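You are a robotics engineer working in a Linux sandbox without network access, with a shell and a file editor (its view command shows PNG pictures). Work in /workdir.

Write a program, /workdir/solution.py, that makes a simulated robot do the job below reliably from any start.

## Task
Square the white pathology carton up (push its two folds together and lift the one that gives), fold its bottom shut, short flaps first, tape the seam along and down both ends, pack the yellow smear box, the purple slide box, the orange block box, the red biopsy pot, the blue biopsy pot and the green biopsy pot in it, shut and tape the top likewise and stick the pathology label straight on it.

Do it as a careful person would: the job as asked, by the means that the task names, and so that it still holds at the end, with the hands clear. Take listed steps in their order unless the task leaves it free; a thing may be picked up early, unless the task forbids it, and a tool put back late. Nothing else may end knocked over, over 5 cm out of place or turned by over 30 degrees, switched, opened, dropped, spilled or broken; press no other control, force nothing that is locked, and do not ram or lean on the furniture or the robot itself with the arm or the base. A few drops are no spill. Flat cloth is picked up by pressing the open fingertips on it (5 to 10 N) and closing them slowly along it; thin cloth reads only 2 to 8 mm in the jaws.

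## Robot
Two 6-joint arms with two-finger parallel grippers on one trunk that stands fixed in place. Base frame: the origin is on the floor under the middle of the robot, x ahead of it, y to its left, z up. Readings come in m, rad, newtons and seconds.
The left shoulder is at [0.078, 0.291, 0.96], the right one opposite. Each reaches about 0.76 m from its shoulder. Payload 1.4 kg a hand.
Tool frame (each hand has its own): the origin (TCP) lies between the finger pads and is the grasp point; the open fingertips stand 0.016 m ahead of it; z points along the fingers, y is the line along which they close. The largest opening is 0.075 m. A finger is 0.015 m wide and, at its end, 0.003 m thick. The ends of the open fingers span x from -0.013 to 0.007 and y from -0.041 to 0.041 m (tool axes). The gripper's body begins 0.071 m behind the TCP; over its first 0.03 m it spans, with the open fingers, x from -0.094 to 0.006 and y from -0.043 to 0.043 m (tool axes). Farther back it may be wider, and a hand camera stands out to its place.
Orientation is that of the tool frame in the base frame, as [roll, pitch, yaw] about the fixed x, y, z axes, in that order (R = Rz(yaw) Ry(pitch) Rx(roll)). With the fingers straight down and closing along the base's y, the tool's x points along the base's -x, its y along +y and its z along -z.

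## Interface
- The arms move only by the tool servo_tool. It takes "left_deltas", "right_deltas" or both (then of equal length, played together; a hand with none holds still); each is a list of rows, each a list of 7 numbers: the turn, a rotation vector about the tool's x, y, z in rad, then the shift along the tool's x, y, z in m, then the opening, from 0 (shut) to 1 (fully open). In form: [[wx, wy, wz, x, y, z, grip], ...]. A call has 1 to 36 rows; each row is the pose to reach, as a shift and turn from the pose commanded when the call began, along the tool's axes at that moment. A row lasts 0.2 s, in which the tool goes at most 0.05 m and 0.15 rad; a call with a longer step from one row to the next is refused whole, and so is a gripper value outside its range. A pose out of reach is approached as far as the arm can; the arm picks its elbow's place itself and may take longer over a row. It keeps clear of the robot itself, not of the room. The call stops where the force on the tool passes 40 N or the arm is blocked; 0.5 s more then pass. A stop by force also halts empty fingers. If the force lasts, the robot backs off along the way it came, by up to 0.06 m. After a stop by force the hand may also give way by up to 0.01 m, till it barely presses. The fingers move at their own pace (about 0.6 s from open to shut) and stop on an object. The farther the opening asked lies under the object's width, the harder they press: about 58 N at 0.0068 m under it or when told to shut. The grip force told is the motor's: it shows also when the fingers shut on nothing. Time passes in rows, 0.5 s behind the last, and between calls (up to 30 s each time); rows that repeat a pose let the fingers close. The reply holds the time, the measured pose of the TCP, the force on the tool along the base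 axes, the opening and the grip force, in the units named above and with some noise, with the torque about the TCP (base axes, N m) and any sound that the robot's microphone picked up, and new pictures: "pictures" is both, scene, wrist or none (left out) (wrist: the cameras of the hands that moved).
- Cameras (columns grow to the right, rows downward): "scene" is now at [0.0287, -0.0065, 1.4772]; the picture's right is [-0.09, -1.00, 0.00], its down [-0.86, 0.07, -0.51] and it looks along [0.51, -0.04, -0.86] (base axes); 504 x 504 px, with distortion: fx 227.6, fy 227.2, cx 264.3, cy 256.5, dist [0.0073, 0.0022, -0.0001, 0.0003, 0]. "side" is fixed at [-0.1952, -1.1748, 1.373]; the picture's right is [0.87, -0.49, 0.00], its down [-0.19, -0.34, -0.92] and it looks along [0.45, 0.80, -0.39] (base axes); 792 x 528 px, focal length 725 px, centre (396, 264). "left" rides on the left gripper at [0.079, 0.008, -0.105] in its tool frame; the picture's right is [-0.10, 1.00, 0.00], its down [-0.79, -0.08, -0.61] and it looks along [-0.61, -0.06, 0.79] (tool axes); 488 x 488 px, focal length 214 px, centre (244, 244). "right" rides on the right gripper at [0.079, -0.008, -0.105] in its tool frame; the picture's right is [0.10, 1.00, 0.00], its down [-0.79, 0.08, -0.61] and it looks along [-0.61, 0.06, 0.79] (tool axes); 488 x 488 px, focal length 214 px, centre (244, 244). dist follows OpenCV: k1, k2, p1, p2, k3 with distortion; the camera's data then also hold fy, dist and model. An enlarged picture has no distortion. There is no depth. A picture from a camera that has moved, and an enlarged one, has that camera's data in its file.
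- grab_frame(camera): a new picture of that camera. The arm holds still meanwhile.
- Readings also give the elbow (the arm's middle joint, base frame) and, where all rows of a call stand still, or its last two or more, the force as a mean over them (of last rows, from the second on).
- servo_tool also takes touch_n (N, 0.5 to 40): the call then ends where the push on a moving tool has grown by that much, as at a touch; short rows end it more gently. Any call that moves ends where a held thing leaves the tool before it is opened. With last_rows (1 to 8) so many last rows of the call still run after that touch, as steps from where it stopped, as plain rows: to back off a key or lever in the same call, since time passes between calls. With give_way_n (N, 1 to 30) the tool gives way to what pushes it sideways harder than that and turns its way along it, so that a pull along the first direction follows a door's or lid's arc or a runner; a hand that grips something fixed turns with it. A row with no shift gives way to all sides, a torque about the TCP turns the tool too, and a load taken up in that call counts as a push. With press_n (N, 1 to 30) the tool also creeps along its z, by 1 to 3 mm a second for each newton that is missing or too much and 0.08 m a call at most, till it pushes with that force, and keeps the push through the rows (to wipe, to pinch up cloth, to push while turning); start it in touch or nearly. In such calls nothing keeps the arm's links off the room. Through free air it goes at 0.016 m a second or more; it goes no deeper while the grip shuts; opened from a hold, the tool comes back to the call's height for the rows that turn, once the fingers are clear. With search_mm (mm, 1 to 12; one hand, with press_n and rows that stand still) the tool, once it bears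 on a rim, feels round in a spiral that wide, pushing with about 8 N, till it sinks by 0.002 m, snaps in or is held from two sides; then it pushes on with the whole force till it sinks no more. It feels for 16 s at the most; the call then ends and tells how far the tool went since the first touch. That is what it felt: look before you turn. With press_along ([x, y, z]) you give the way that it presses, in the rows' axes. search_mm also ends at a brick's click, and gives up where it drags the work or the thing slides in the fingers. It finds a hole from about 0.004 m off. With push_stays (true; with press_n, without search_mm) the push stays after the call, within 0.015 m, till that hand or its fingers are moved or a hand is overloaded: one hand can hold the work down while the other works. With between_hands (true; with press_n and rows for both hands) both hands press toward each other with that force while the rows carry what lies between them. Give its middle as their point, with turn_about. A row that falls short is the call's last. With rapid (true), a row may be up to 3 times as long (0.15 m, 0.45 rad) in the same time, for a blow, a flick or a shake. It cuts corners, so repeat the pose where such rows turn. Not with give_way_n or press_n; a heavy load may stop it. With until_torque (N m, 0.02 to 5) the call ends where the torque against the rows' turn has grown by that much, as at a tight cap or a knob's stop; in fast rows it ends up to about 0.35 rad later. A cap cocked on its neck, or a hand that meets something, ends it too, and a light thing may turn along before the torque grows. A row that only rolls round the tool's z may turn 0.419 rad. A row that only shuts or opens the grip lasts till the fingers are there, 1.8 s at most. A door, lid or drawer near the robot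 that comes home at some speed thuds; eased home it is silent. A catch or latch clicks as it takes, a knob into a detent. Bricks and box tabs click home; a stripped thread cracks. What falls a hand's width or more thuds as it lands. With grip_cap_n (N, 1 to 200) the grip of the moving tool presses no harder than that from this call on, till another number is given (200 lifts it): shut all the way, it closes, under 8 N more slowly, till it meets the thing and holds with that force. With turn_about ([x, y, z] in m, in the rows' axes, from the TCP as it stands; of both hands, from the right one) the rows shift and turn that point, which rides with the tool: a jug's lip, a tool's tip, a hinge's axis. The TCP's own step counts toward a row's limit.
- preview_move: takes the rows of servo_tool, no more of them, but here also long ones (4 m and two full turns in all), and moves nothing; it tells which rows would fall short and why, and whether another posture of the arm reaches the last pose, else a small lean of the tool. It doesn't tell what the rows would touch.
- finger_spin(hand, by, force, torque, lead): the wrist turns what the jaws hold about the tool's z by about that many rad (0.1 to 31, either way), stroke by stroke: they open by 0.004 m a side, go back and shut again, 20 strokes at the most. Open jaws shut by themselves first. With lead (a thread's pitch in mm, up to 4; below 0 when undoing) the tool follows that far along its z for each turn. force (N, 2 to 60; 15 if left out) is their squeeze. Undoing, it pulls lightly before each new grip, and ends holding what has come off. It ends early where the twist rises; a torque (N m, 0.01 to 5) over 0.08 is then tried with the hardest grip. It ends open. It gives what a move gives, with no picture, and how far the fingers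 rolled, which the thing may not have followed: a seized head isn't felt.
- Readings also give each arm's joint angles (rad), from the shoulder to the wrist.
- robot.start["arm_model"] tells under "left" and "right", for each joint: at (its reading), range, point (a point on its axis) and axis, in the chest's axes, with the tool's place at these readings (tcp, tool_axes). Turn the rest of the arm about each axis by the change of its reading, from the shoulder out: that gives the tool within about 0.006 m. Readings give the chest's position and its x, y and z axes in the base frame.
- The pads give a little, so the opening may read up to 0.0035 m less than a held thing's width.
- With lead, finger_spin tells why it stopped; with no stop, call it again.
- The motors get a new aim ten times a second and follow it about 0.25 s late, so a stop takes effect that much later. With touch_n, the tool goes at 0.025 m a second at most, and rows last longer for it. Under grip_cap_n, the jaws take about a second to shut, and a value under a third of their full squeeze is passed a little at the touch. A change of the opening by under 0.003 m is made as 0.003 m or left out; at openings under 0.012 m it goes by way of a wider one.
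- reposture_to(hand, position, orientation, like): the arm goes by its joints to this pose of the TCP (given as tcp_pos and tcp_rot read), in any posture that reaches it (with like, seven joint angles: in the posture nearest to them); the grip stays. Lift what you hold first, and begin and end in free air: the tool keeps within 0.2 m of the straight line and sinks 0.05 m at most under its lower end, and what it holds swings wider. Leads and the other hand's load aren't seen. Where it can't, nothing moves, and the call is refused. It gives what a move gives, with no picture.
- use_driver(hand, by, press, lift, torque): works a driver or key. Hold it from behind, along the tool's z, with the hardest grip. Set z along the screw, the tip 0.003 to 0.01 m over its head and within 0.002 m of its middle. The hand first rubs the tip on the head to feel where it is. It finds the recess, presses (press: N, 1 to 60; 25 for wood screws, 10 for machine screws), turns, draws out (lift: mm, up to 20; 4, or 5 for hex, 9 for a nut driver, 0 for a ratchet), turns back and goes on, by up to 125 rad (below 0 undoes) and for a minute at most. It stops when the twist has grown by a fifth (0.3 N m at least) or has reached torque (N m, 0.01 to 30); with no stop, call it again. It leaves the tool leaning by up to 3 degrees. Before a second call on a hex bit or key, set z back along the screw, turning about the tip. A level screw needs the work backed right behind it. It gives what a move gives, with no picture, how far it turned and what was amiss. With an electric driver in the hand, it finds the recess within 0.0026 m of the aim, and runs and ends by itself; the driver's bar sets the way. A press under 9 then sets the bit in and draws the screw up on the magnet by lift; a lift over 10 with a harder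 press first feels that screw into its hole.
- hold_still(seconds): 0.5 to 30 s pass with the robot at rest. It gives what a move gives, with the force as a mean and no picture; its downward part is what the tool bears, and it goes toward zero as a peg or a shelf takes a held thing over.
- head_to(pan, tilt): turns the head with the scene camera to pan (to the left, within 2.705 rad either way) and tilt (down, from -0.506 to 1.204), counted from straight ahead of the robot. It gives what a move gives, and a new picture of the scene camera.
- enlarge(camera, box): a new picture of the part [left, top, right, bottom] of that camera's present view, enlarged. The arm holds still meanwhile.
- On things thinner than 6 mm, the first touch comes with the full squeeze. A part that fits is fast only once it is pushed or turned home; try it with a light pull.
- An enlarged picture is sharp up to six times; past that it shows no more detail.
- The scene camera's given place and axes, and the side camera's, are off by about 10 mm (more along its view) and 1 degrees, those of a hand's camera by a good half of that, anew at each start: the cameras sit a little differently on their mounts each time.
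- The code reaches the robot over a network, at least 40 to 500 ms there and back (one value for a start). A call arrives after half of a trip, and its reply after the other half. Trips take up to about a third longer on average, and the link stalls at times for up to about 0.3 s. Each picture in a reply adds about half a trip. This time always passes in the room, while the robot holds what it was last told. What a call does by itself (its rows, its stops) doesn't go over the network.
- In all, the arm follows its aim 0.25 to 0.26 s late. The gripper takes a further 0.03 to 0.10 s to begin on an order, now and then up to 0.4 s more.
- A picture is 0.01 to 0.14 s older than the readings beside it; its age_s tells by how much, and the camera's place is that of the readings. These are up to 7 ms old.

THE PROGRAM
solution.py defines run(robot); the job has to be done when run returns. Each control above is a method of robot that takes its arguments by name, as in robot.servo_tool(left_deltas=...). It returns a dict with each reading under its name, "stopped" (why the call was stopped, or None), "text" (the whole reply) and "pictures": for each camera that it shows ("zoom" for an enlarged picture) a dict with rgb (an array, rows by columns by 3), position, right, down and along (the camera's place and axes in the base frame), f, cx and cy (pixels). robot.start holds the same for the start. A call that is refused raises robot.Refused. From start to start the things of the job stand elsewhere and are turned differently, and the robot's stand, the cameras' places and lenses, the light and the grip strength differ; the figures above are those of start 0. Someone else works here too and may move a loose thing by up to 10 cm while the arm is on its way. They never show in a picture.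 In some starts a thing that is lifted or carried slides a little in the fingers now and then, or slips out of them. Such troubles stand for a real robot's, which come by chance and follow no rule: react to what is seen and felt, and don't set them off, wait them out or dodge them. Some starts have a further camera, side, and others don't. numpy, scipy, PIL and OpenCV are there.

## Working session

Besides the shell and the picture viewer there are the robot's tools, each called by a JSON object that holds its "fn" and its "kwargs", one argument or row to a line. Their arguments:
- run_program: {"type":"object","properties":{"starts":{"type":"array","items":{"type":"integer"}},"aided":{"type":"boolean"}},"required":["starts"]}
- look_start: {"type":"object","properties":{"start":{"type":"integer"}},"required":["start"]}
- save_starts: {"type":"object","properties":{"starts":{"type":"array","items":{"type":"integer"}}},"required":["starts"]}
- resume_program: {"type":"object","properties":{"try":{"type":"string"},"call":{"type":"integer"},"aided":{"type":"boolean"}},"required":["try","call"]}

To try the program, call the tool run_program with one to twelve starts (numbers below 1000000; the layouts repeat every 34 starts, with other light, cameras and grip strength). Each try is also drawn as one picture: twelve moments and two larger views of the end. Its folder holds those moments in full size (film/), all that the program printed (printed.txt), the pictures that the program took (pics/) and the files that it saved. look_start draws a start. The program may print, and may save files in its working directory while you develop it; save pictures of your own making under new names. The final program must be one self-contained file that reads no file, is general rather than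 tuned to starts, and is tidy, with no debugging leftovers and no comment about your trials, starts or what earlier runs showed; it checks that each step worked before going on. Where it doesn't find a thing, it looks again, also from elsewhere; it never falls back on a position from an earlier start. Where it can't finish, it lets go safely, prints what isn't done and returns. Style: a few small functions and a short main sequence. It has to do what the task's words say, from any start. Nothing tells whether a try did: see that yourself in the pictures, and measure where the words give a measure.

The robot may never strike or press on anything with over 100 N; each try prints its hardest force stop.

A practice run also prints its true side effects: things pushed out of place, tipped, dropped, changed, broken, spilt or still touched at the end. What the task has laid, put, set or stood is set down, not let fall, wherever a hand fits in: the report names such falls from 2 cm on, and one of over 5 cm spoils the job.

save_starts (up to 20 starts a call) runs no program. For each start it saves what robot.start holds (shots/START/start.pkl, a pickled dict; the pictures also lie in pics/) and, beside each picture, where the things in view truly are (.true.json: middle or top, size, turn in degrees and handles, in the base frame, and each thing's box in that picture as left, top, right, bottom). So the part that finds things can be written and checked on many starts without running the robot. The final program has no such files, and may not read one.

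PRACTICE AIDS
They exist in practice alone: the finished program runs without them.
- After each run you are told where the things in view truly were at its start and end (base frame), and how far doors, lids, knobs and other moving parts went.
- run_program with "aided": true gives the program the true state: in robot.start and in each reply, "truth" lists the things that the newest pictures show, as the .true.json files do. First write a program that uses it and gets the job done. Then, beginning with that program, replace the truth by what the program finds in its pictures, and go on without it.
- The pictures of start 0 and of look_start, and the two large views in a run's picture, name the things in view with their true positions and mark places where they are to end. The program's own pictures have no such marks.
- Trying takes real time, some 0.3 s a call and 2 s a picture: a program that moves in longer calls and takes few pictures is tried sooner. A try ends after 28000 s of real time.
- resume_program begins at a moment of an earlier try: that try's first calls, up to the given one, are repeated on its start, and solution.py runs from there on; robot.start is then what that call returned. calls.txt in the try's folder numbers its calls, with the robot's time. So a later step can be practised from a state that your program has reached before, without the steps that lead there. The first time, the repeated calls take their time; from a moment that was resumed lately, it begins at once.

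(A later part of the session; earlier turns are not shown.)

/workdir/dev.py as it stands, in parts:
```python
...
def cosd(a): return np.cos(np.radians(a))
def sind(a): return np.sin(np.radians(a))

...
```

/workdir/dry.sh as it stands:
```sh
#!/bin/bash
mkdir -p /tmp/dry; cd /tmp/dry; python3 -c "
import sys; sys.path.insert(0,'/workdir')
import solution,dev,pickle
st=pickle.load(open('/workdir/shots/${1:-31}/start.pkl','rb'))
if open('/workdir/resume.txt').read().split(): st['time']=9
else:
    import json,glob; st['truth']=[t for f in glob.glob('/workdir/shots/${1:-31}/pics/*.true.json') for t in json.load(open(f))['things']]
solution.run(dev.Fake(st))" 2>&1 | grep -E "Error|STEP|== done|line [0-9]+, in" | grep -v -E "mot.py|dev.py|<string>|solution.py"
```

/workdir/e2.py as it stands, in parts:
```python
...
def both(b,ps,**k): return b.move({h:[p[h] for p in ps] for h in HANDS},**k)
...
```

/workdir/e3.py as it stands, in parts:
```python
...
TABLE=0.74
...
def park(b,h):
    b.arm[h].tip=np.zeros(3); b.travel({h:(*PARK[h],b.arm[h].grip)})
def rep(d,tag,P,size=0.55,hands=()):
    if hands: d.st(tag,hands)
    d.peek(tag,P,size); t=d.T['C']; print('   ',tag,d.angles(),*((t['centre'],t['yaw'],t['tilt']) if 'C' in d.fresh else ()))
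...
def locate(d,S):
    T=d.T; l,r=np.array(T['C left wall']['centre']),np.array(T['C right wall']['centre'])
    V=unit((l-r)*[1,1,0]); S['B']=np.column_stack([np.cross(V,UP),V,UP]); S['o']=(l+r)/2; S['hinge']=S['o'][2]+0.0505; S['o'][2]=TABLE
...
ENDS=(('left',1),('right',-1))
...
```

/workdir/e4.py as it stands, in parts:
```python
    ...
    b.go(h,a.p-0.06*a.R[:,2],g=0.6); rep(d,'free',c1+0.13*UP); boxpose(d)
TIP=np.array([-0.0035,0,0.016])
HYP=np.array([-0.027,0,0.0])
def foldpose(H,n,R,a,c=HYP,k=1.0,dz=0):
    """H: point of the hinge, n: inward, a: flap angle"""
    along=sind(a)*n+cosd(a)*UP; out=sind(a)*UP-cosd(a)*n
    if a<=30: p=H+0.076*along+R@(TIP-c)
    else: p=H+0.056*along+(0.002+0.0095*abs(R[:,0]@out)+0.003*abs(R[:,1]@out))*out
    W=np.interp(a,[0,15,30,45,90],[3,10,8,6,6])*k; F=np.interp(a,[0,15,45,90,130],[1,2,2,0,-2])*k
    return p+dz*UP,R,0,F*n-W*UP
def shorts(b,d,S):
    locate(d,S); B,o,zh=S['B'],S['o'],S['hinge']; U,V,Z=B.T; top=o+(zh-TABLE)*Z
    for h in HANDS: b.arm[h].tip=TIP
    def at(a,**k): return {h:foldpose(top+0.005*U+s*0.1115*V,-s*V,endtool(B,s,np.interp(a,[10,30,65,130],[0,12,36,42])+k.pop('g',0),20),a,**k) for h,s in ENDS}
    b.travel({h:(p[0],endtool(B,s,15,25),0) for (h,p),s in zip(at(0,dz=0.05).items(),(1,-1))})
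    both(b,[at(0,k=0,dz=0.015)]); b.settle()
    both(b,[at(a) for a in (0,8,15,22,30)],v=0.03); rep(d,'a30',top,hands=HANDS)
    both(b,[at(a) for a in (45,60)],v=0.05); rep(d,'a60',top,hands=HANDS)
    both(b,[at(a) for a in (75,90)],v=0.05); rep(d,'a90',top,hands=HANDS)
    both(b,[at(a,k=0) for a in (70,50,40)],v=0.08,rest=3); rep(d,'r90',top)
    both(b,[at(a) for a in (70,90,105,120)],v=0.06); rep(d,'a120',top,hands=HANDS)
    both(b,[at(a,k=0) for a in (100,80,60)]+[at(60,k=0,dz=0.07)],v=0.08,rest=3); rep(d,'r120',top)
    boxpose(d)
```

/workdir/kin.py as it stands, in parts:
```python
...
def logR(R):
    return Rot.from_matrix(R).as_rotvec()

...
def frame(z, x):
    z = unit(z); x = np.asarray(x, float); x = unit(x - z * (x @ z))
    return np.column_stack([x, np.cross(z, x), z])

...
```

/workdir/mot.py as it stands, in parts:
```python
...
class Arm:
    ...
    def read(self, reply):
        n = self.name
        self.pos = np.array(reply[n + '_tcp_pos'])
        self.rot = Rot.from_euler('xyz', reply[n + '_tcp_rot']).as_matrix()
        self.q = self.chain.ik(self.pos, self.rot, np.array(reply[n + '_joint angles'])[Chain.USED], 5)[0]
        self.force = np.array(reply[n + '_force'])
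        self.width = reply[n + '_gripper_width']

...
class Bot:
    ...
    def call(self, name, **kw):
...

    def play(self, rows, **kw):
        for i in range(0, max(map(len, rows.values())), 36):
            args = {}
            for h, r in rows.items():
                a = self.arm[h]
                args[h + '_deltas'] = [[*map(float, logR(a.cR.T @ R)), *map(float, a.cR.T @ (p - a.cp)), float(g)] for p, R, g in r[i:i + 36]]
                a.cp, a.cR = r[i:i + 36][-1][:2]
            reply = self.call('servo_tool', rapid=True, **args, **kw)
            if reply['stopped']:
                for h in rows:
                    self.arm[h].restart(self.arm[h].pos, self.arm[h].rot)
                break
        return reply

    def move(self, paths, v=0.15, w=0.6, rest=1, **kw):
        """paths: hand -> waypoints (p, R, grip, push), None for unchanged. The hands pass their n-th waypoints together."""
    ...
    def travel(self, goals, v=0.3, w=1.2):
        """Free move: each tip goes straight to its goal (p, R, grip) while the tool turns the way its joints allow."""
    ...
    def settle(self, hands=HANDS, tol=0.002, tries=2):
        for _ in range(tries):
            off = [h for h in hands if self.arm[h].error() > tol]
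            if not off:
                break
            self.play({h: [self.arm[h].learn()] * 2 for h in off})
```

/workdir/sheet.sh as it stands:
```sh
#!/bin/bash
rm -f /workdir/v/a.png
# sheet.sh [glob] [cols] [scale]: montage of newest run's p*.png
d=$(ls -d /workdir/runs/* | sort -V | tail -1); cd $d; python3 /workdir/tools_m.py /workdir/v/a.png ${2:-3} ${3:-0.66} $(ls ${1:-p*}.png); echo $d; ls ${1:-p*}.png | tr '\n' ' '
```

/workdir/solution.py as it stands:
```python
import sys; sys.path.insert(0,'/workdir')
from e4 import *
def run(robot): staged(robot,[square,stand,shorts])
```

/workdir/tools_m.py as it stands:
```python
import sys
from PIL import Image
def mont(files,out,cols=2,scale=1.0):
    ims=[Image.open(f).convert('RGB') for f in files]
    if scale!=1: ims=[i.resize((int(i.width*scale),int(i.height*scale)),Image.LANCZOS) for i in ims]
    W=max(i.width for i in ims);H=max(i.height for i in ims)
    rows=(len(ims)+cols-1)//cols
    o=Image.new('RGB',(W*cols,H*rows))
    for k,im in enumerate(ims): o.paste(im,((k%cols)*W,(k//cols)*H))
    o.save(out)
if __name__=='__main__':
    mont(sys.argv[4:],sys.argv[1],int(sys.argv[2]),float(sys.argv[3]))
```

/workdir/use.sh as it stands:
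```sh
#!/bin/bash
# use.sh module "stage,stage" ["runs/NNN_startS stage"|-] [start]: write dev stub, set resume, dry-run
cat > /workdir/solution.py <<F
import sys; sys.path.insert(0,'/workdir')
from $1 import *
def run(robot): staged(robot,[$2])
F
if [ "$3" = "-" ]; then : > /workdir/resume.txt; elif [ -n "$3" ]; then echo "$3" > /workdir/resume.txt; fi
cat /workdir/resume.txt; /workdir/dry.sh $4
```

{"fn": "resume_program", "kwargs": {
  "try": "runs/044_start31",
  "call": 43,
  "aided": true
}}

```text
start 31: the program ran to its end; ended at 113 s after 16 calls; force stops 0; side effects: lab carton left bottom is still touched; picture: runs/046_start31/film.png
truly, at the start (base frame, m): white pathology carton middle [0.418, -0.034, 0.742], turned -77.0 degrees; yellow smear box middle [0.347, 0.215, 0.755], turned 24.0 degrees; white pathology carton inside top [0.375, -0.044, 0.818], turned -77.0 degrees; purple slide box middle [0.283, 0.373, 0.759], turned 25.0 degrees; orange block box middle [0.315, 0.294, 0.761], turned 18.0 degrees; red biopsy pot middle [0.371, 0.408, 0.765], turned 22.0 degrees; blue biopsy pot middle [0.403, 0.33, 0.765], turned 22.0 degrees; green biopsy pot middle [0.435, 0.251, 0.765], turned 22.0 degrees; pathology label middle [0.34, -0.571, 0.815], turned -72.0 degrees; specimen tray middle [0.352, 0.309, 0.746], turned 22.0 degrees; white pathology carton left bottom flap middle [0.328, -0.019, 0.748], turned to 0.0 degrees (shut 90.0, open 0.0); white pathology carton front bottom flap middle [0.332, -0.054, 0.742], turned to 0.0 degrees (shut 90.0, open 0.0); white pathology carton left wall middle [0.41, 0.0, 0.748], turned to 2.0 degrees (shut 90.0, open 0.0); white pathology carton back bottom flap middle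 [0.366, -0.2, 0.751], turned to 0.0 degrees (shut 90.0, open 0.0); white pathology carton back wall middle [0.453, -0.18, 0.751], turned to 178.0 degrees (shut 90.0, open 0.0); white pathology carton left top flap middle [0.493, 0.02, 0.748], turned to 0.0 degrees (shut 90.0, open 0.0)
truly, at the end (base frame, m): white pathology carton middle [0.348, -0.036, 0.881], turned -26.0 degrees; yellow smear box middle [0.347, 0.215, 0.755], turned 24.0 degrees; white pathology carton inside top [0.386, 0.021, 0.938], turned -26.0 degrees; purple slide box middle [0.283, 0.373, 0.759], turned 25.0 degrees; orange block box middle [0.315, 0.294, 0.761], turned 18.0 degrees; red biopsy pot middle [0.371, 0.408, 0.765], turned 22.0 degrees; blue biopsy pot middle [0.403, 0.33, 0.765], turned 22.0 degrees; green biopsy pot middle [0.435, 0.251, 0.765], turned 22.0 degrees; pathology label middle [0.34, -0.571, 0.815], turned -72.0 degrees; white pathology carton left bottom flap middle [0.326, 0.024, 0.983], turned to 13.7 degrees (shut 90.0, open 0.0); white pathology carton front bottom flap middle [0.35, -0.063, 0.965], turned to -13.7 degrees (shut 90.0, open 0.0); white pathology carton right bottom flap middle [0.516, -0.063, 0.95], turned to 7.5 degrees (shut 90.0, open 0.0); white pathology carton back bottom flap middle [0.488, 0.02, 0.976], turned to -2.2 degrees (shut 90.0, open 0.0); white pathology carton left wall middle [0.317, 0.051, 0.904], turned to 55.6 degrees (shut 90.0, open 0.0); white pathology carton back wall middle [0.482, 0.038, 0.889], turned to 124.4 degrees (shut 90.0, open 0.0); white pathology carton right wall middle [0.513, -0.048, 0.867], turned to 55.6 degrees (shut 90.0, open 0.0)
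truly, parts that move: white pathology carton left bottom flap turns from 90 (shut) to 0 (open) degrees: 0 at the start, 0 to 32.6 on the way, 13.7 at the end; white pathology carton front bottom flap turns from 90 (shut) to 0 (open) degrees: 0 at the start, -31.9 to 0 on the way, -13.7 at the end; white pathology carton left wall turns from 90 (shut) to 0 (open) degrees: 2 at the start, 2 to 86.2 on the way, 55.6 at the end; white pathology carton back bottom flap turns from 90 (shut) to 0 (open) degrees: 0 at the start, -5.4 to 0.4 on the way, -2.2 at the end; white pathology carton back wall turns from 90 (shut) to 0 (open) degrees: 178 at the start, 93.8 to 178 on the way, 124.4 at the end; white pathology carton left top flap turns from 90 (shut) to 0 (open) degrees: 0 at the start, 0 to 0 on the way, -0 at the end; white pathology carton right bottom flap turns from 90 (shut) to 0 (open) degrees: -0 at the start, -0 to 28.5 on the way, 7.5 at the end; white pathology carton right wall turns from 90 (shut) to 0 (open) degrees: 86.2 at the start, 31.9 to 86.2 on the way, 55.6 at the end
a30 | l [384 75 949] e[-7 -2 -14] r[0 3 -1] F[0 -1 -3] | r [437 -106 947] e[-14 -7 -16] r[-2 4 0] F[0 2 -5] 
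    a30 bbf=0 bw=94 fbf=0 lbf=33 lw=86 rbf=28 rw=86 [0.335, -0.034, 0.866] -71.0 90
a60 | l [370 91 922] e[-24 43 -25] r[10 7 3] F[3 -8 -7] | r [432 -114 920] e[-3 -40 -27] r[-9 3 -4] F[-2 7 -1] 
    a60 bbf=0 fbf=-1 lbf=29 ltf=-0 lw=84 rbf=18 rw=84 [0.333, -0.027, 0.866] -70.0 90
a90 | l [388 96 917] e[-9 57 -8] r[11 3 6] F[7 -12 -16] | r [447 -111 909] e[15 -45 -16] r[-10 -1 -6] F[-2 8 -4] 
    a90 fbf=-1 lbf=26 ltf=-0 lw=84 rbf=18 rtf=0 rw=84 [0.352, -0.022, 0.865] -70.0 90
    r90 bbf=-5 bw=118 fbf=-9 lbf=22 lw=62 rbf=15 rw=62 [0.359, -0.022, 0.866] -49.0 90
a120 | l [391 58 885] e[-6 17 -14] r[3 3 2] F[0 -1 -6] | r [445 -87 904] e[12 -20 6] r[-3 -2 -4] F[1 5 -11] 
    a120 bbf=-5 bw=148 fbf=-32 lbf=31 lw=32 rbf=8 rw=32 [0.361, -0.004, 0.862] -47.0 87
    r120 bbf=-2 bw=124 fbf=-14 lbf=14 lw=56 rbf=8 rw=56 [0.348, -0.036, 0.881] -26.0 80
   walls {'le': [0.317, 0.051, 0.904], 'ri': [0.513, -0.048, 0.867], 'ba': [0.482, 0.038, 0.889]}
== done shorts call 59 t 112.5
```

```bash
cd /workdir; ./sheet.sh "p*" 3 0.5
```

```text
/workdir/runs/046_start31
p00_a30.png p01_a60.png p02_a90.png p03_r90.png p04_a120.png p05_r120.png 
```

View /workdir/v/a.png

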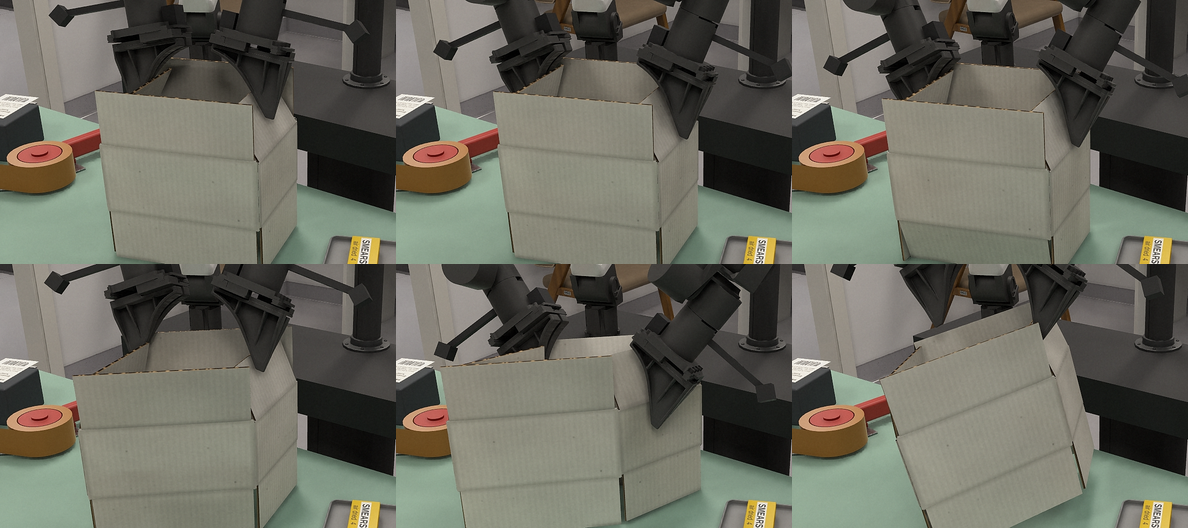

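```bash
cd /workdir
python3 - <<'E'
s=open('e4.py').read()
s=s[:s.index('TIP=')]+'''TIP=np.array([-0.0035,0,0.016])
def foldpose(H,n,R,a,c,k=1.0,dz=0):
    """H: point of the hinge, n: inward, a: flap angle"""
    along=sind(a)*n+cosd(a)*UP; out=sind(a)*UP-cosd(a)*n
    if a<=60: p=H+0.076*along+R@(TIP-c)
    else: p=H+0.056*along+(0.002+0.0095*abs(R[:,0]@out)+0.003*abs(R[:,1]@out))*out
    W=np.interp(a,[0,10,25,45,90],[6,10,7,4,4])*k; F=np.interp(a,[0,15,45,90,130],[1,2,1,0,-1])*k
    return p+dz*UP,R,0,F*n-W*UP
def ramp(n,side,gam,pitch): return frame(sind(gam)*n+cosd(gam)*(sind(pitch)*side-cosd(pitch)*UP),-n)
def fold(b,d,S,h,H,n,tool,c,k,last,tag):
    b.arm[h].tip=TIP; top=S['top']
    def at(a,k=k,dz=0): return foldpose(H,n,tool(a),a,c,k,dz)
    b.travel({h:at(0,dz=0.04)[:3]})
    b.move({h:[at(0,0,0.01)]}); b.settle([h])
    b.move({h:[at(a) for a in (0,8,15,22,30)]},v=0.03); rep(d,tag+'30',top,hands=[h])
    b.move({h:[at(a) for a in (45,60)]},v=0.05); rep(d,tag+'60',top,hands=[h])
    b.move({h:[at(a) for a in range(75,last+1,15)]},v=0.05); rep(d,tag+'end',top,hands=[h])
    b.move({h:[at(a,0) for a in (last-15,75,61)]+[at(61,0,0.07)]},v=0.08); rep(d,tag+'rest',top)
def shorts(b,d,S):
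    for s,last in ((-1,120),(1,105)):
        locate(d,S); B,o,zh=S['B'],S['o'],S['hinge']; U,V,Z=B.T; top=S['top']=o+(zh-TABLE)*Z
        fold(b,d,S,'right',top+0.012*U+s*0.1115*V,-s*V,lambda a:ramp(-s*V,U,np.interp(a,[55,90],[-20,5]),np.interp(a,[30,90],[25,15])),np.array([-0.036,0,-0.01]),1,last,'RL'[s>0])
def longs(b,d,S):
    locate(d,S); B,o,zh=S['B'],S['o'],S['hinge']; U,V,Z=B.T; top=S['top']=o+(zh-TABLE)*Z
    fold(b,d,S,'right',top+0.0765*U,-U,lambda a:frame(sind(np.interp(a,[30,75],[45,22]))*U-cosd(np.interp(a,[30,75],[45,22]))*Z,-V),np.array([-0.01,0.012,-0.015])*[1,np.sign(1),1],1.4,90,'F')
    park(b,'right')
    locate(d,S); B,o,zh=S['B'],S['o'],S['hinge']; U,V,Z=B.T; top=S['top']=o+(zh-TABLE)*Z
    fold(b,d,S,'left',top-0.0765*U,U,lambda a:ramp(U,-V,np.interp(a,[40,90],[-20,5]),35),np.array([-0.036,0,-0.01]),1.4,90,'N')
'''
open('e4.py','w').write(s)
E
python3 -c "
from kin import *
R=frame([.707,0,-.707],[0,-1,0]); print(R[:,1])"
./use.sh e4 square,stand,shorts,longs "runs/044_start31 stand"
```

```text
[-0.70710678 -0.         -0.70710678]
runs/044_start31 stand
STEP too long right
== done shorts call 63 t 86.0
STEP too long right
== done longs call 84 t 86.0
```

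```bash
cd /workdir; python3 - <<'E'
s=open('mot.py').read()
old=s[s.index("    def play(self"):s.index("            reply = self.call('servo_tool'")]
new='''    def play(self, rows, **kw):
        done, total = 0, max(map(len, rows.values()))
        while done < total:
            args = {}
            for h, r in rows.items():
                a = self.arm[h]
                args[h + '_deltas'] = np.array([[*logR(a.cR.T @ R), *(a.cR.T @ (p - a.cp)), g] for p, R, g in r[done:done + 36]])
            n = min(1 + np.argmax(np.r_[np.linalg.norm(r[:-1, :3], axis=1) > 1.8, True]) for r in args.values())
            args = {k: r[:n].tolist() for k, r in args.items()}
            done += n
            for h, r in rows.items():
                self.arm[h].cp, self.arm[h].cR = r[done - 1][:2]
'''
s=s.replace(old,new); open('mot.py','w').write(s)
E
./use.sh e4 square,stand,shorts,longs "runs/044_start31 stand"
```

```text
runs/044_start31 stand
== done shorts call 64 t 86.0
== done longs call 87 t 86.0
```

{"fn": "resume_program", "kwargs": {
  "try": "runs/044_start31",
  "call": 43,
  "aided": true
}}

```text
start 31: the program crashed; ended at 155 s after 40 calls; force stops 0; side effects: none; picture: runs/047_start31/film.png
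truly, at the start (base frame, m): white pathology carton middle [0.418, -0.034, 0.742], turned -77.0 degrees; yellow smear box middle [0.347, 0.215, 0.755], turned 24.0 degrees; white pathology carton inside top [0.375, -0.044, 0.818], turned -77.0 degrees; purple slide box middle [0.283, 0.373, 0.759], turned 25.0 degrees; orange block box middle [0.315, 0.294, 0.761], turned 18.0 degrees; red biopsy pot middle [0.371, 0.408, 0.765], turned 22.0 degrees; blue biopsy pot middle [0.403, 0.33, 0.765], turned 22.0 degrees; green biopsy pot middle [0.435, 0.251, 0.765], turned 22.0 degrees; pathology label middle [0.34, -0.571, 0.815], turned -72.0 degrees; specimen tray middle [0.352, 0.309, 0.746], turned 22.0 degrees; white pathology carton left bottom flap middle [0.328, -0.019, 0.748], turned to 0.0 degrees (shut 90.0, open 0.0); white pathology carton front bottom flap middle [0.332, -0.054, 0.742], turned to 0.0 degrees (shut 90.0, open 0.0); white pathology carton left wall middle [0.41, 0.0, 0.748], turned to 2.0 degrees (shut 90.0, open 0.0); white pathology carton back bottom flap middle [0.366, -0.2, 0.751], turned to 0.0 degrees (shut 90.0, open 0.0); white pathology carton back wall middle [0.453, -0.18, 0.751], turned to 178.0 degrees (shut 90.0, open 0.0); white pathology carton left top flap middle [0.493, 0.02, 0.748], turned to 0.0 degrees (shut 90.0, open 0.0)
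truly, at the end (base frame, m): white pathology carton middle [0.277, -0.149, 0.866], turned -58.0 degrees; yellow smear box middle [0.347, 0.215, 0.755], turned 24.0 degrees; white pathology carton inside top [0.342, -0.109, 0.911], turned -58.0 degrees; purple slide box middle [0.283, 0.373, 0.759], turned 25.0 degrees; orange block box middle [0.315, 0.294, 0.761], turned 18.0 degrees; red biopsy pot middle [0.371, 0.408, 0.765], turned 22.0 degrees; blue biopsy pot middle [0.403, 0.33, 0.765], turned 22.0 degrees; green biopsy pot middle [0.435, 0.251, 0.765], turned 22.0 degrees; pathology label middle [0.34, -0.571, 0.815], turned -72.0 degrees; white pathology carton right bottom flap middle [0.395, -0.191, 0.947], turned to 28.2 degrees (shut 90.0, open 0.0); red tape gun middle [0.381, -0.381, 0.769], turned -8.0 degrees; white pathology carton right wall middle [0.403, -0.207, 0.866], turned to 87.1 degrees (shut 90.0, open 0.0); white pathology carton front bottom flap middle [0.276, -0.15, 0.955], turned to -1.4 degrees (shut 90.0, open 0.0); label feeder middle [0.365, -0.564, 0.777], turned -72.0 degrees; specimen tray middle [0.352, 0.309, 0.746], turned 22.0 degrees; white pathology carton right top flap middle [0.403, -0.207, 0.782], turned to 0.0 degrees (shut 90.0, open 0.0)
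truly, parts that move: white pathology carton left bottom flap turns from 90 (shut) to 0 (open) degrees: 0 at the start, -0.4 to 62.1 on the way, 31.2 at the end; white pathology carton front bottom flap turns from 90 (shut) to 0 (open) degrees: 0 at the start, -1.6 to 0 on the way, -1.4 at the end; white pathology carton left wall turns from 90 (shut) to 0 (open) degrees: 2 at the start, 2 to 87.4 on the way, 87.1 at the end; white pathology carton back bottom flap turns from 90 (shut) to 0 (open) degrees: 0 at the start, -2.3 to 1.6 on the way, 1.4 at the end; white pathology carton back wall turns from 90 (shut) to 0 (open) degrees: 178 at the start, 92.6 to 178 on the way, 92.9 at the end; white pathology carton left top flap turns from 90 (shut) to 0 (open) degrees: 0 at the start, 0 to 1 on the way, 1 at the end; white pathology carton right bottom flap turns from 90 (shut) to 0 (open) degrees: -0 at the start, -0 to 57.3 on the way, 28.2 at the end; white pathology carton right wall turns from 90 (shut) to 0 (open) degrees: 86.2 at the start, 83.6 to 87.1 on the way, 87.1 at the end
14] e[7 -6 18] r[0 -3 -2] F[1 1 -9] 
    Rend bbf=-2 btf=10 bw=95 fbf=0 rbf=44 rtf=0 rw=85 [0.329, 0.011, 0.866] -69.0 90
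    Rrest bbf=-2 bw=96 fbf=0 lbf=0 rbf=28 rtf=0 rw=84 [0.322, 0.028, 0.866] -69.0 90
L30 | r [377 129 982] e[-1 2 12] r[1 0 0] F[2 0 -9] 
    L30 bbf=-2 bw=96 fbf=-0 lbf=27 ltf=1 lw=84 rbf=28 [0.326, 0.029, 0.866] -69.0 90
L60 | r [389 99 934] e[0 -2 -6] r[-1 1 0] F[0 -1 -3] 
    L60 bbf=-1 bw=94 fbf=-2 lbf=62 ltf=1 lw=86 rbf=28 [0.337, -0.004, 0.866] -70.0 90
Lend | r [393 82 916] e[-1 9 8] r[2 0 1] F[1 0 -6] 
    Lend bbf=-1 bw=95 fbf=-2 ftf=-1 lbf=48 ltf=1 lw=85 [0.35, -0.052, 0.866] -70.0 90
    Lrest bbf=-1 bw=95 fbf=-2 lbf=31 ltf=1 lw=85 rbf=28 [0.355, -0.079, 0.866] -68.0 90
== done shorts call 68 t 127.9
F30 | r [480 21 980] e[3 3 12] r[1 -1 1] F[-3 -1 -10] 
    F30 bbf=0 btf=-8 bw=94 fbf=-1 lbf=31 lw=86 rbf=28 [0.332, -0.097, 0.866] -67.0 90
F60 | r [472 18 976] e[24 13 43] r[4 -8 0] F[-1 0 -12] 
    F60 bbf=1 btf=-6 bw=93 fbf=-1 lbf=31 lw=87 rbf=28 [0.327, -0.1, 0.866] -68.0 90
Fend | r [437 6 938] e[7 2 18] r[2 -2 0] F[0 1 -9] 
    Fend bbf=2 btf=-2 bw=93 fbf=-1 lbf=31 lw=87 rbf=28 [0.281, -0.146, 0.867] -59.0 90
    Frest bbf=1 btf=-2 bw=93 fbf=-1 lbf=31 lw=87 rbf=28 [0.277, -0.149, 0.866] -58.0 90
Traceback (most recent call last):
  File "solution.py", line 3, in run
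    def run(robot): staged(robot,[square,stand,shorts,longs])
                    ~~~~~~^^^^^^^^^^^^^^^^^^^^^^^^^^^^^^^^^^^
  File "/workdir/dev.py", line 70, in staged
    f(b, d, S)
    ~^^^^^^^^^
  File "/workdir/e4.py", line 44, in longs
    fold(b,d,S,'left',top-0.0765*U,U,lambda a:ramp(U,-V,np.interp(a,[40,90],[-20,5]),35),np.array([-0.036,0,-0.01]),1.4,90,'N')
    ~~~~^^^^^^^^^^^^^^^^^^^^^^^^^^^^^^^^^^^^^^^^^^^^^^^^^^^^^^^^^^^^^^^^^^^^^^^^^^^^^^^^^^^^^^^^^^^^^^^^^^^^^^^^^^^^^^^^^^^^^^^
  File "/workdir/e4.py", line 29, in fold
    b.travel({h:at(0,dz=0.04)[:3]})
    ~~~~~~~~^^^^^^^^^^^^^^^^^^^^^^^
  File "/workdir/mot.py", line 141, in travel
    ends[h] = a.goal, a.qd, a.chain.solve(np.asarray(p) - R @ a.tip, R, a.qd)
                            ~~~~~~~~~~~~~^^^^^^^^^^^^^^^^^^^^^^^^^^^^^^^^^^^^
  File "/workdir/kin.py", line 71, in solve
    raise ValueError(f'cannot reach {np.round(p, 3)}')
ValueError: cannot reach [ 0.33  -0.147  1.035]
```

```bash
cd /workdir; ./sheet.sh "p*" 4 0.42
```

```text
/workdir/runs/047_start31
p00_R30.png p01_R60.png p02_Rend.png p03_Rrest.png p04_L30.png p05_L60.png p06_Lend.png p07_Lrest.png p08_F30.png p09_F60.png p10_Fend.png p11_Frest.png 
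```

View /workdir/v/a.png

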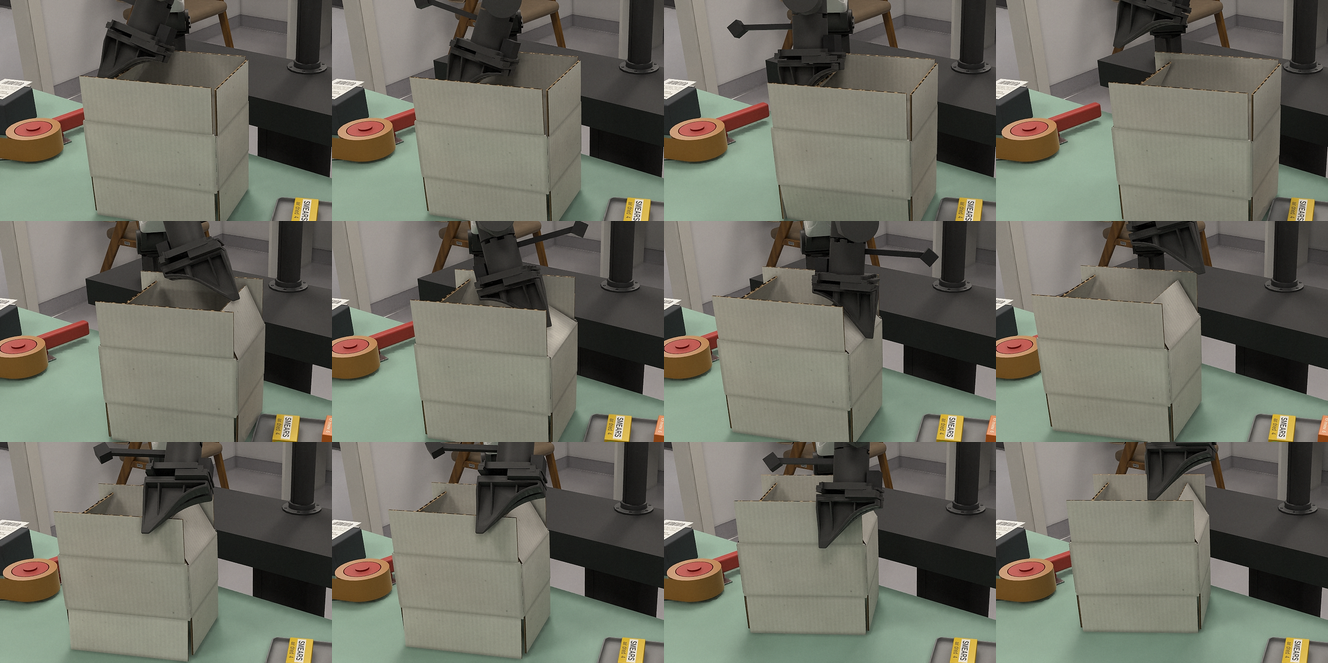

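```bash
cd /workdir
python3 - <<'E'
s=open('e4.py').read()
s=s[:s.index('TIP=')]+'''TIP=np.array([-0.0035,0,0.016])
def locate(d,S):
    t=d.T['C']; B=S['B']=Rz(t['yaw']+90); c=np.array(t['centre']); S['top']=c+0.0765*B[:,0]+0.0505*UP
    return (*B.T,S['top'])
def ramp(n,side,gam,pitch): return frame(sind(gam)*n+cosd(gam)*(sind(pitch)*side-cosd(pitch)*UP),-n)
def onflap(H,n,R,a,N,rho=0.056):
    along=sind(a)*n+cosd(a)*UP; out=sind(a)*UP-cosd(a)*n
    return H+rho*along+(0.002+0.0095*abs(R[:,0]@out)+0.003*abs(R[:,1]@out))*out,R,0,-N*out
def shorts(b,d,S):
    for h in HANDS: b.arm[h].tip=TIP
    for h,g,s in (('right','left',-1),('left','right',1)):
        U,V,Z,top=locate(d,S); n=-s*V; H=top+0.012*U-0.1115*n
        R=ramp(n,U,-10 if s<0 else -5,25); Rb=ramp(-n,U,55,12); pb=top+0.119*n-0.035*Z
        p0=H-0.075*n+0.035*Z
        b.travel({h:(p0+0.05*Z,R,0),g:(pb+0.05*n+0.1*Z,ramp(-n,U,45,30),1)})
        b.move({h:[(p0,)],g:[(pb+0.03*n,Rb),(pb,)]},v=0.1); b.settle()
        b.move({h:[(H-0.045*n+0.033*Z,),(H-0.015*n+0.033*Z,R,0,2.5*n-3*Z),(H+0.02*n+0.033*Z,)],g:[(pb,),(pb,Rb,1,-2*n)]},v=0.04); rep(d,'p1',top,hands=HANDS)
        b.move({h:[onflap(H,n,R,60,4.5)],g:[(pb,Rb,1,-1.5*n)]},v=0.04); rep(d,'p60',top,hands=HANDS)
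        b.move({h:[onflap(H,n,ramp(n,U,0,20),a,4.5) for a in (75,90)],g:[(pb,Rb,1,-0.5*n),(pb,Rb,1,0*n)]},v=0.04); rep(d,'p90',top,hands=HANDS)
        b.move({h:[onflap(H,n,ramp(n,U,0,20),a,0) for a in (70,50)]+[(H+0.11*Z-0.03*n,ramp(n,U,20,30))],g:[(pb,),(pb,),(pb+0.04*n+0.03*Z,)]},v=0.1); rep(d,'rest',top)
    U,V,Z,top=locate(d,S)
    def at(a,N,dz=0):
        o={h:onflap(top+0.008*U+s*0.1115*V+dz*Z,-s*V,ramp(-s*V,U,38,20),a,N) for h,s in ENDS}; return o
    b.travel({h:p[:3] for h,p in at(40,0,0.03).items()}); b.settle()
    both(b,[at(50,0)]+[at(a,4.5) for a in (70,90,105,120,135)],v=0.05); rep(d,'over',top,hands=HANDS)
    both(b,[at(a,0) for a in (110,90)]+[at(90,0,0.1)],v=0.1); rep(d,'rest',top)
'''
open('e4.py','w').write(s)
E
./use.sh e4 square,stand,shorts "runs/044_start31 stand"
```

```text
runs/044_start31 stand
  File "/workdir/e4.py", line 36, in shorts
    raise ValueError(f'{self.name} cannot reach {np.round(p, 3)} {np.round(q, 2)} {miss:.3f}')
ValueError: right cannot reach [ 0.463 -0.175  0.918] [ 0.03  0.66  1.34  1.36  0.61 -2.06] 0.009
```

```bash
cd /workdir; sed -i 's/Rb=ramp(-n,U,55,12); pb=top+0.119\*n-0.035\*Z/Rb=ramp(-n,U,53,28); pb=top+0.119*n-0.04*Z/; s/ramp(-n,U,45,30),1)/ramp(-n,U,45,35),1)/' e4.py; ./use.sh e4 square,stand,shorts
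```

```text
runs/044_start31 stand
  File "/workdir/e4.py", line 36, in shorts
    raise ValueError(f'{self.name} cannot reach {np.round(p, 3)} {np.round(q, 2)} {miss:.3f}')
ValueError: right cannot reach [ 0.458 -0.168  0.907] [ 0.03  0.45  1.75  0.87  0.56 -2.06] 0.006
```

```bash
cd /workdir; python3 - <<'E'
s=open('e4.py').read()
s=s.replace("Rb=ramp(-n,U,53,28); pb=top+0.119*n-0.04*Z","Rb=ramp(-n,U,53,15) if s<0 else ramp(-n,U,35,20)@Rz(180); pb=top+0.119*n-0.04*Z").replace("ramp(-n,U,45,35),1)","ramp(-n,U,45,35) if s<0 else ramp(-n,U,35,30)@Rz(180),1)")
open('e4.py','w').write(s)
E
./use.sh e4 square,stand,shorts
```

```text
runs/044_start31 stand
== done shorts call 70 t 86.0
```

{"fn": "resume_program", "kwargs": {
  "try": "runs/044_start31",
  "call": 43,
  "aided": true
}}

```text
start 31: the program ran to its end; ended at 144 s after 32 calls; force stops 0; side effects: none; picture: runs/048_start31/film.png
truly, at the start (base frame, m): white pathology carton middle [0.418, -0.034, 0.742], turned -77.0 degrees; yellow smear box middle [0.347, 0.215, 0.755], turned 24.0 degrees; white pathology carton inside top [0.375, -0.044, 0.818], turned -77.0 degrees; purple slide box middle [0.283, 0.373, 0.759], turned 25.0 degrees; orange block box middle [0.315, 0.294, 0.761], turned 18.0 degrees; red biopsy pot middle [0.371, 0.408, 0.765], turned 22.0 degrees; blue biopsy pot middle [0.403, 0.33, 0.765], turned 22.0 degrees; green biopsy pot middle [0.435, 0.251, 0.765], turned 22.0 degrees; pathology label middle [0.34, -0.571, 0.815], turned -72.0 degrees; specimen tray middle [0.352, 0.309, 0.746], turned 22.0 degrees; white pathology carton left bottom flap middle [0.328, -0.019, 0.748], turned to 0.0 degrees (shut 90.0, open 0.0); white pathology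 carton front bottom flap middle [0.332, -0.054, 0.742], turned to 0.0 degrees (shut 90.0, open 0.0); white pathology carton left wall middle [0.41, 0.0, 0.748], turned to 2.0 degrees (shut 90.0, open 0.0); white pathology carton back bottom flap middle [0.366, -0.2, 0.751], turned to 0.0 degrees (shut 90.0, open 0.0); white pathology carton back wall middle [0.453, -0.18, 0.751], turned to 178.0 degrees (shut 90.0, open 0.0); white pathology carton left top flap middle [0.493, 0.02, 0.748], turned to 0.0 degrees (shut 90.0, open 0.0)
truly, at the end (base frame, m): white pathology carton middle [0.331, -0.036, 0.866], turned -70.0 degrees; yellow smear box middle [0.347, 0.215, 0.755], turned 24.0 degrees; white pathology carton inside top [0.403, -0.009, 0.911], turned -70.0 degrees; purple slide box middle [0.283, 0.373, 0.759], turned 25.0 degrees; orange block box middle [0.315, 0.294, 0.761], turned 18.0 degrees; red biopsy pot middle [0.371, 0.408, 0.765], turned 22.0 degrees; blue biopsy pot middle [0.403, 0.33, 0.765], turned 22.0 degrees; green biopsy pot middle [0.435, 0.251, 0.765], turned 22.0 degrees; pathology label middle [0.34, -0.571, 0.815], turned -72.0 degrees; white pathology carton left bottom flap middle [0.377, 0.057, 0.922], turned to 76.1 degrees (shut 90.0, open 0.0); white pathology carton right bottom flap middle [0.432, -0.083, 0.925], turned to 71.6 degrees (shut 90.0, open 0.0); white pathology carton back bottom flap middle [0.478, 0.011, 0.955], turned to -1.1 degrees (shut 90.0, open 0.0); white pathology carton front bottom flap middle [0.33, -0.036, 0.955], turned to -1.5 degrees (shut 90.0, open 0.0); white pathology carton left wall middle [0.366, 0.093, 0.866], turned to 87.4 degrees (shut 90.0, open 0.0); white pathology carton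 right wall middle [0.443, -0.117, 0.866], turned to 87.4 degrees (shut 90.0, open 0.0); white pathology carton back wall middle [0.478, 0.011, 0.866], turned to 92.6 degrees (shut 90.0, open 0.0)
truly, parts that move: white pathology carton left bottom flap turns from 90 (shut) to 0 (open) degrees: 0 at the start, 0 to 138.2 on the way, 76.1 at the end; white pathology carton front bottom flap turns from 90 (shut) to 0 (open) degrees: 0 at the start, -1.5 to 0 on the way, -1.5 at the end; white pathology carton left wall turns from 90 (shut) to 0 (open) degrees: 2 at the start, 2 to 91.1 on the way, 87.4 at the end; white pathology carton back bottom flap turns from 90 (shut) to 0 (open) degrees: 0 at the start, -1.1 to 0.4 on the way, -1.1 at the end; white pathology carton back wall turns from 90 (shut) to 0 (open) degrees: 178 at the start, 88.9 to 178 on the way, 92.6 at the end; white pathology carton left top flap turns from 90 (shut) to 0 (open) degrees: 0 at the start, 0 to 0 on the way, 0 at the end; white pathology carton right bottom flap turns from 90 (shut) to 0 (open) degrees: -0 at the start, -0.7 to 132.7 on the way, 71.6 at the end; white pathology carton right wall turns from 90 (shut) to 0 (open) degrees: 86.2 at the start, 86.2 to 91.1 on the way, 87.4 at the end
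p1 | l [370 102 877] e[1 0 0] r[0 0 0] F[-1 0 2] | r [443 -93 939] e[-6 -1 -11] r[0 2 0] F[-2 2 0] 
    p1 bbf=0 fbf=0 lbf=2 ltf=-0 lw=89 rbf=50 rw=89 [0.328, -0.027, 0.866] -74.0 90
p60 | l [370 102 877] e[1 0 1] r[0 0 0] F[-1 0 2] | r [439 -71 948] e[-2 -1 -5] r[0 1 0] F[-1 2 -3] 
    p60 bbf=0 fbf=0 lbf=2 ltf=-0 lw=91 rbf=53 rw=91 [0.33, -0.03, 0.866] -71.0 90
p90 | l [370 103 877] e[2 0 0] r[0 0 1] F[-2 2 3] | r [440 -71 921] e[3 -12 1] r[-2 -1 -2] F[0 1 -6] 
    p90 bbf=0 fbf=0 lbf=2 ltf=-0 lw=91 rbf=87 rw=91 [0.33, -0.031, 0.866] -71.0 90
    rest bbf=0 bw=89 lbf=2 ltf=-0 lw=91 rbf=45 rw=91 [0.33, -0.031, 0.866] -71.0 90
p1 | l [385 85 946] e[1 0 -3] r[0 0 0] F[0 -3 -2] | r [444 -121 875] e[3 -2 -1] r[-1 -1 0] F[-1 2 1] 
    p1 bbf=0 fbf=0 lbf=42 lw=88 rbf=45 rtf=-0 rw=88 [0.333, -0.034, 0.866] -71.0 90
p60 | l [392 61 949] e[1 0 -3] r[0 0 0] F[0 -2 -3] | r [444 -121 875] e[3 -3 -1] r[-1 -1 0] F[-1 2 1] 
    p60 bbf=0 fbf=0 lbf=51 lw=87 rbf=45 rtf=-0 rw=87 [0.332, -0.034, 0.866] -70.0 90
p90 | l [381 81 924] e[-15 31 5] r[7 3 1] F[2 -4 -7] | r [445 -122 875] e[4 -4 -2] r[-1 -1 0] F[0 0 1] 
    p90 bbf=0 fbf=0 lbf=56 lw=87 rbf=45 rtf=-0 rw=87 [0.333, -0.035, 0.866] -70.0 90
    rest bbf=0 fbf=0 lbf=29 lw=87 rbf=45 rtf=-0 rw=87 [0.332, -0.036, 0.866] -70.0 90
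over | l [389 52 887] e[-1 0 2] r[0 0 0] F[0 3 -4] | r [433 -72 883] e[0 -5 -3] r[-1 1 -1] F[2 -2 -4] 
    over bw=93 lbf=138 ltf=0 lw=87 rbf=133 rtf=-0 rw=87 [0.332, -0.036, 0.866] -70.0 90
    rest bbf=-1 bw=93 fbf=-2 lbf=76 lw=87 rbf=72 rw=87 [0.331, -0.036, 0.866] -70.0 90
== done shorts call 75 t 143.9
```

```bash
cd /workdir; ./sheet.sh "p*" 4 0.42
```

```text
/workdir/runs/048_start31
p00_p1.png p01_p60.png p02_p90.png p03_rest.png p04_p1.png p05_p60.png p06_p90.png p07_rest.png p08_over.png p09_rest.png 
```

View /workdir/v/a.png

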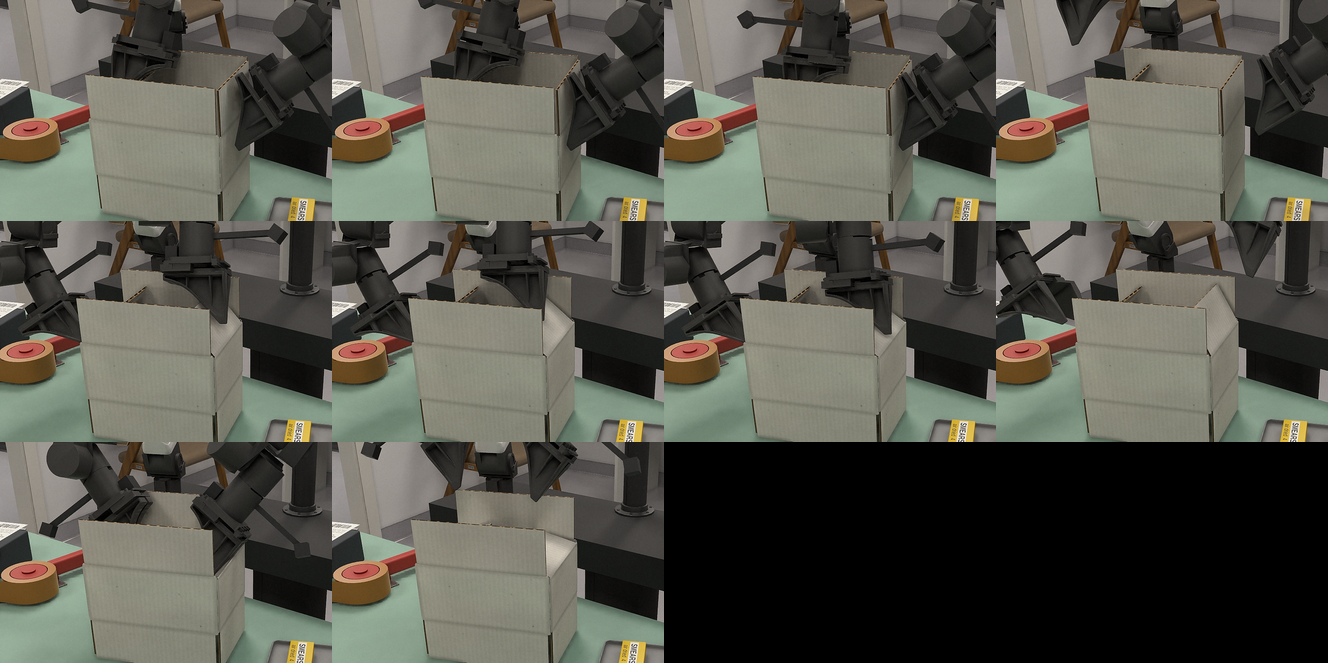

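```bash
cd /workdir
cat >> e4.py <<'E'
def longs(b,d,S):
    U,V,Z,top=locate(d,S); L,Rr=b.arm['left'],b.arm['right']
    H=top-0.0765*U-0.035*V; R=ramp(U,V,-3,15); Rl=ramp(-V,U,35,0); pl=top+0.0765*U+0.075*V+0.045*Z
    p0=H-0.07*U+0.035*Z
    b.travel({'right':(p0+0.06*Z,ramp(U,V,10,15),0),'left':(pl+0.06*Z+0.03*V,ramp(-V,U,45,0),0.8)})
    b.move({'right':[(p0,R)],'left':[(pl,Rl)]},v=0.1); b.settle()
    b.go('left',g=0,rest=6,grip_cap_n=25); rep(d,'pinch',top,hands=HANDS)
    b.move({'right':[(H-0.04*U+0.033*Z,),(H-0.012*U+0.033*Z,R,0,4*U-4*Z),(H+0.025*U+0.033*Z,)],'left':[(pl,),(pl,Rl,0,-4*U)]},v=0.04); rep(d,'n1',top,hands=HANDS)
    b.move({'right':[onflap(H,U,ramp(U,V,10,12),60,7,0.062)],'left':[(pl,Rl,0,-3.5*U)]},v=0.04); rep(d,'n60',top,hands=HANDS)
    b.move({'right':[onflap(H,U,ramp(U,V,25,10),a,8,0.062) for a in (75,90)],'left':[(pl,Rl,0,-2*U),(pl,Rl,0,0*U)]},v=0.04); rep(d,'n90',top,hands=HANDS)
    b.move({'right':[onflap(H,U,ramp(U,V,25,10),a,0) for a in (70,45)]+[(H-0.04*U+0.06*Z,)]},v=0.1)
    b.go('left',g=0.6,rest=3,grip_cap_n=200); b.go('left',pl+0.06*Z+0.03*V,ramp(-V,U,45,0)); rep(d,'nrest',top)
    U,V,Z,top=locate(d,S)
    H=top+0.0765*U+0.02*V; p0=H+0.06*U+0.035*Z; R=ramp(-V,U,35,30); Rb=ramp(U,V,45,0); pb=top-0.085*U-0.02*Z
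    b.move({'left':[(p0+0.07*Z,ramp(-V,U,40,35),0),(p0,R)],'right':[(pb-0.03*U+0.03*Z,Rb,1),(pb,)]},v=0.1); b.settle()
    b.move({'left':[(H+0.03*U+0.033*Z,),(H+0.005*U+0.033*Z,R,0,-4*U-4*Z),(H-0.025*U+0.033*Z,)],'right':[(pb,),(pb,Rb,1,4*U)]},v=0.04); rep(d,'f1',top,hands=HANDS)
    b.move({'left':[onflap(H,-U,ramp(-V,U,35,10),60,7,0.062)],'right':[(pb,Rb,1,3.5*U)]},v=0.04); rep(d,'f60',top,hands=HANDS)
    b.move({'left':[onflap(H,-U,ramp(-V,U,35,0),a,8,0.062) for a in (75,90)],'right':[(pb,Rb,1,2*U),(pb,Rb,1,0*U)]},v=0.04); rep(d,'f90',top,hands=HANDS)
    b.move({'left':[onflap(H,-U,ramp(-V,U,35,0),a,0) for a in (70,45)]+[(top+0.09*Z+0.06*V,Rl,1)],'right':[(pb,),(pb,),(pb-0.04*U+0.08*Z,)]},v=0.1); rep(d,'frest',top)
def hold(b,d,S):
    U,V,Z,top=locate(d,S); Rl=ramp(-V,U,35,0); p=top+0.06*V
    park(b,'right')
    b.move({'left':[(p+0.06*Z,Rl,1)]}); b.settle(['left'])
    b.move({'left':[(p+0.04*Z,),(p+0.025*Z,Rl,0.9,-8*Z)]},v=0.04); rep(d,'h1',top,hands=['left'])
    b.move({'left':[(p+0.01*Z,Rl,0.7,-16*Z)]},v=0.04,rest=3); rep(d,'h2',top,hands=['left'])
    b.move({'left':[(p+0.01*Z,Rl,0.7,-22*Z)]},v=0.04,rest=3); rep(d,'h3',top,hands=['left'])
E
./use.sh e4 square,stand,shorts,longs,hold "runs/048_start31 shorts"
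```

```text
runs/048_start31 shorts
== done longs call 98 t 143.9
== done hold call 106 t 143.9
```

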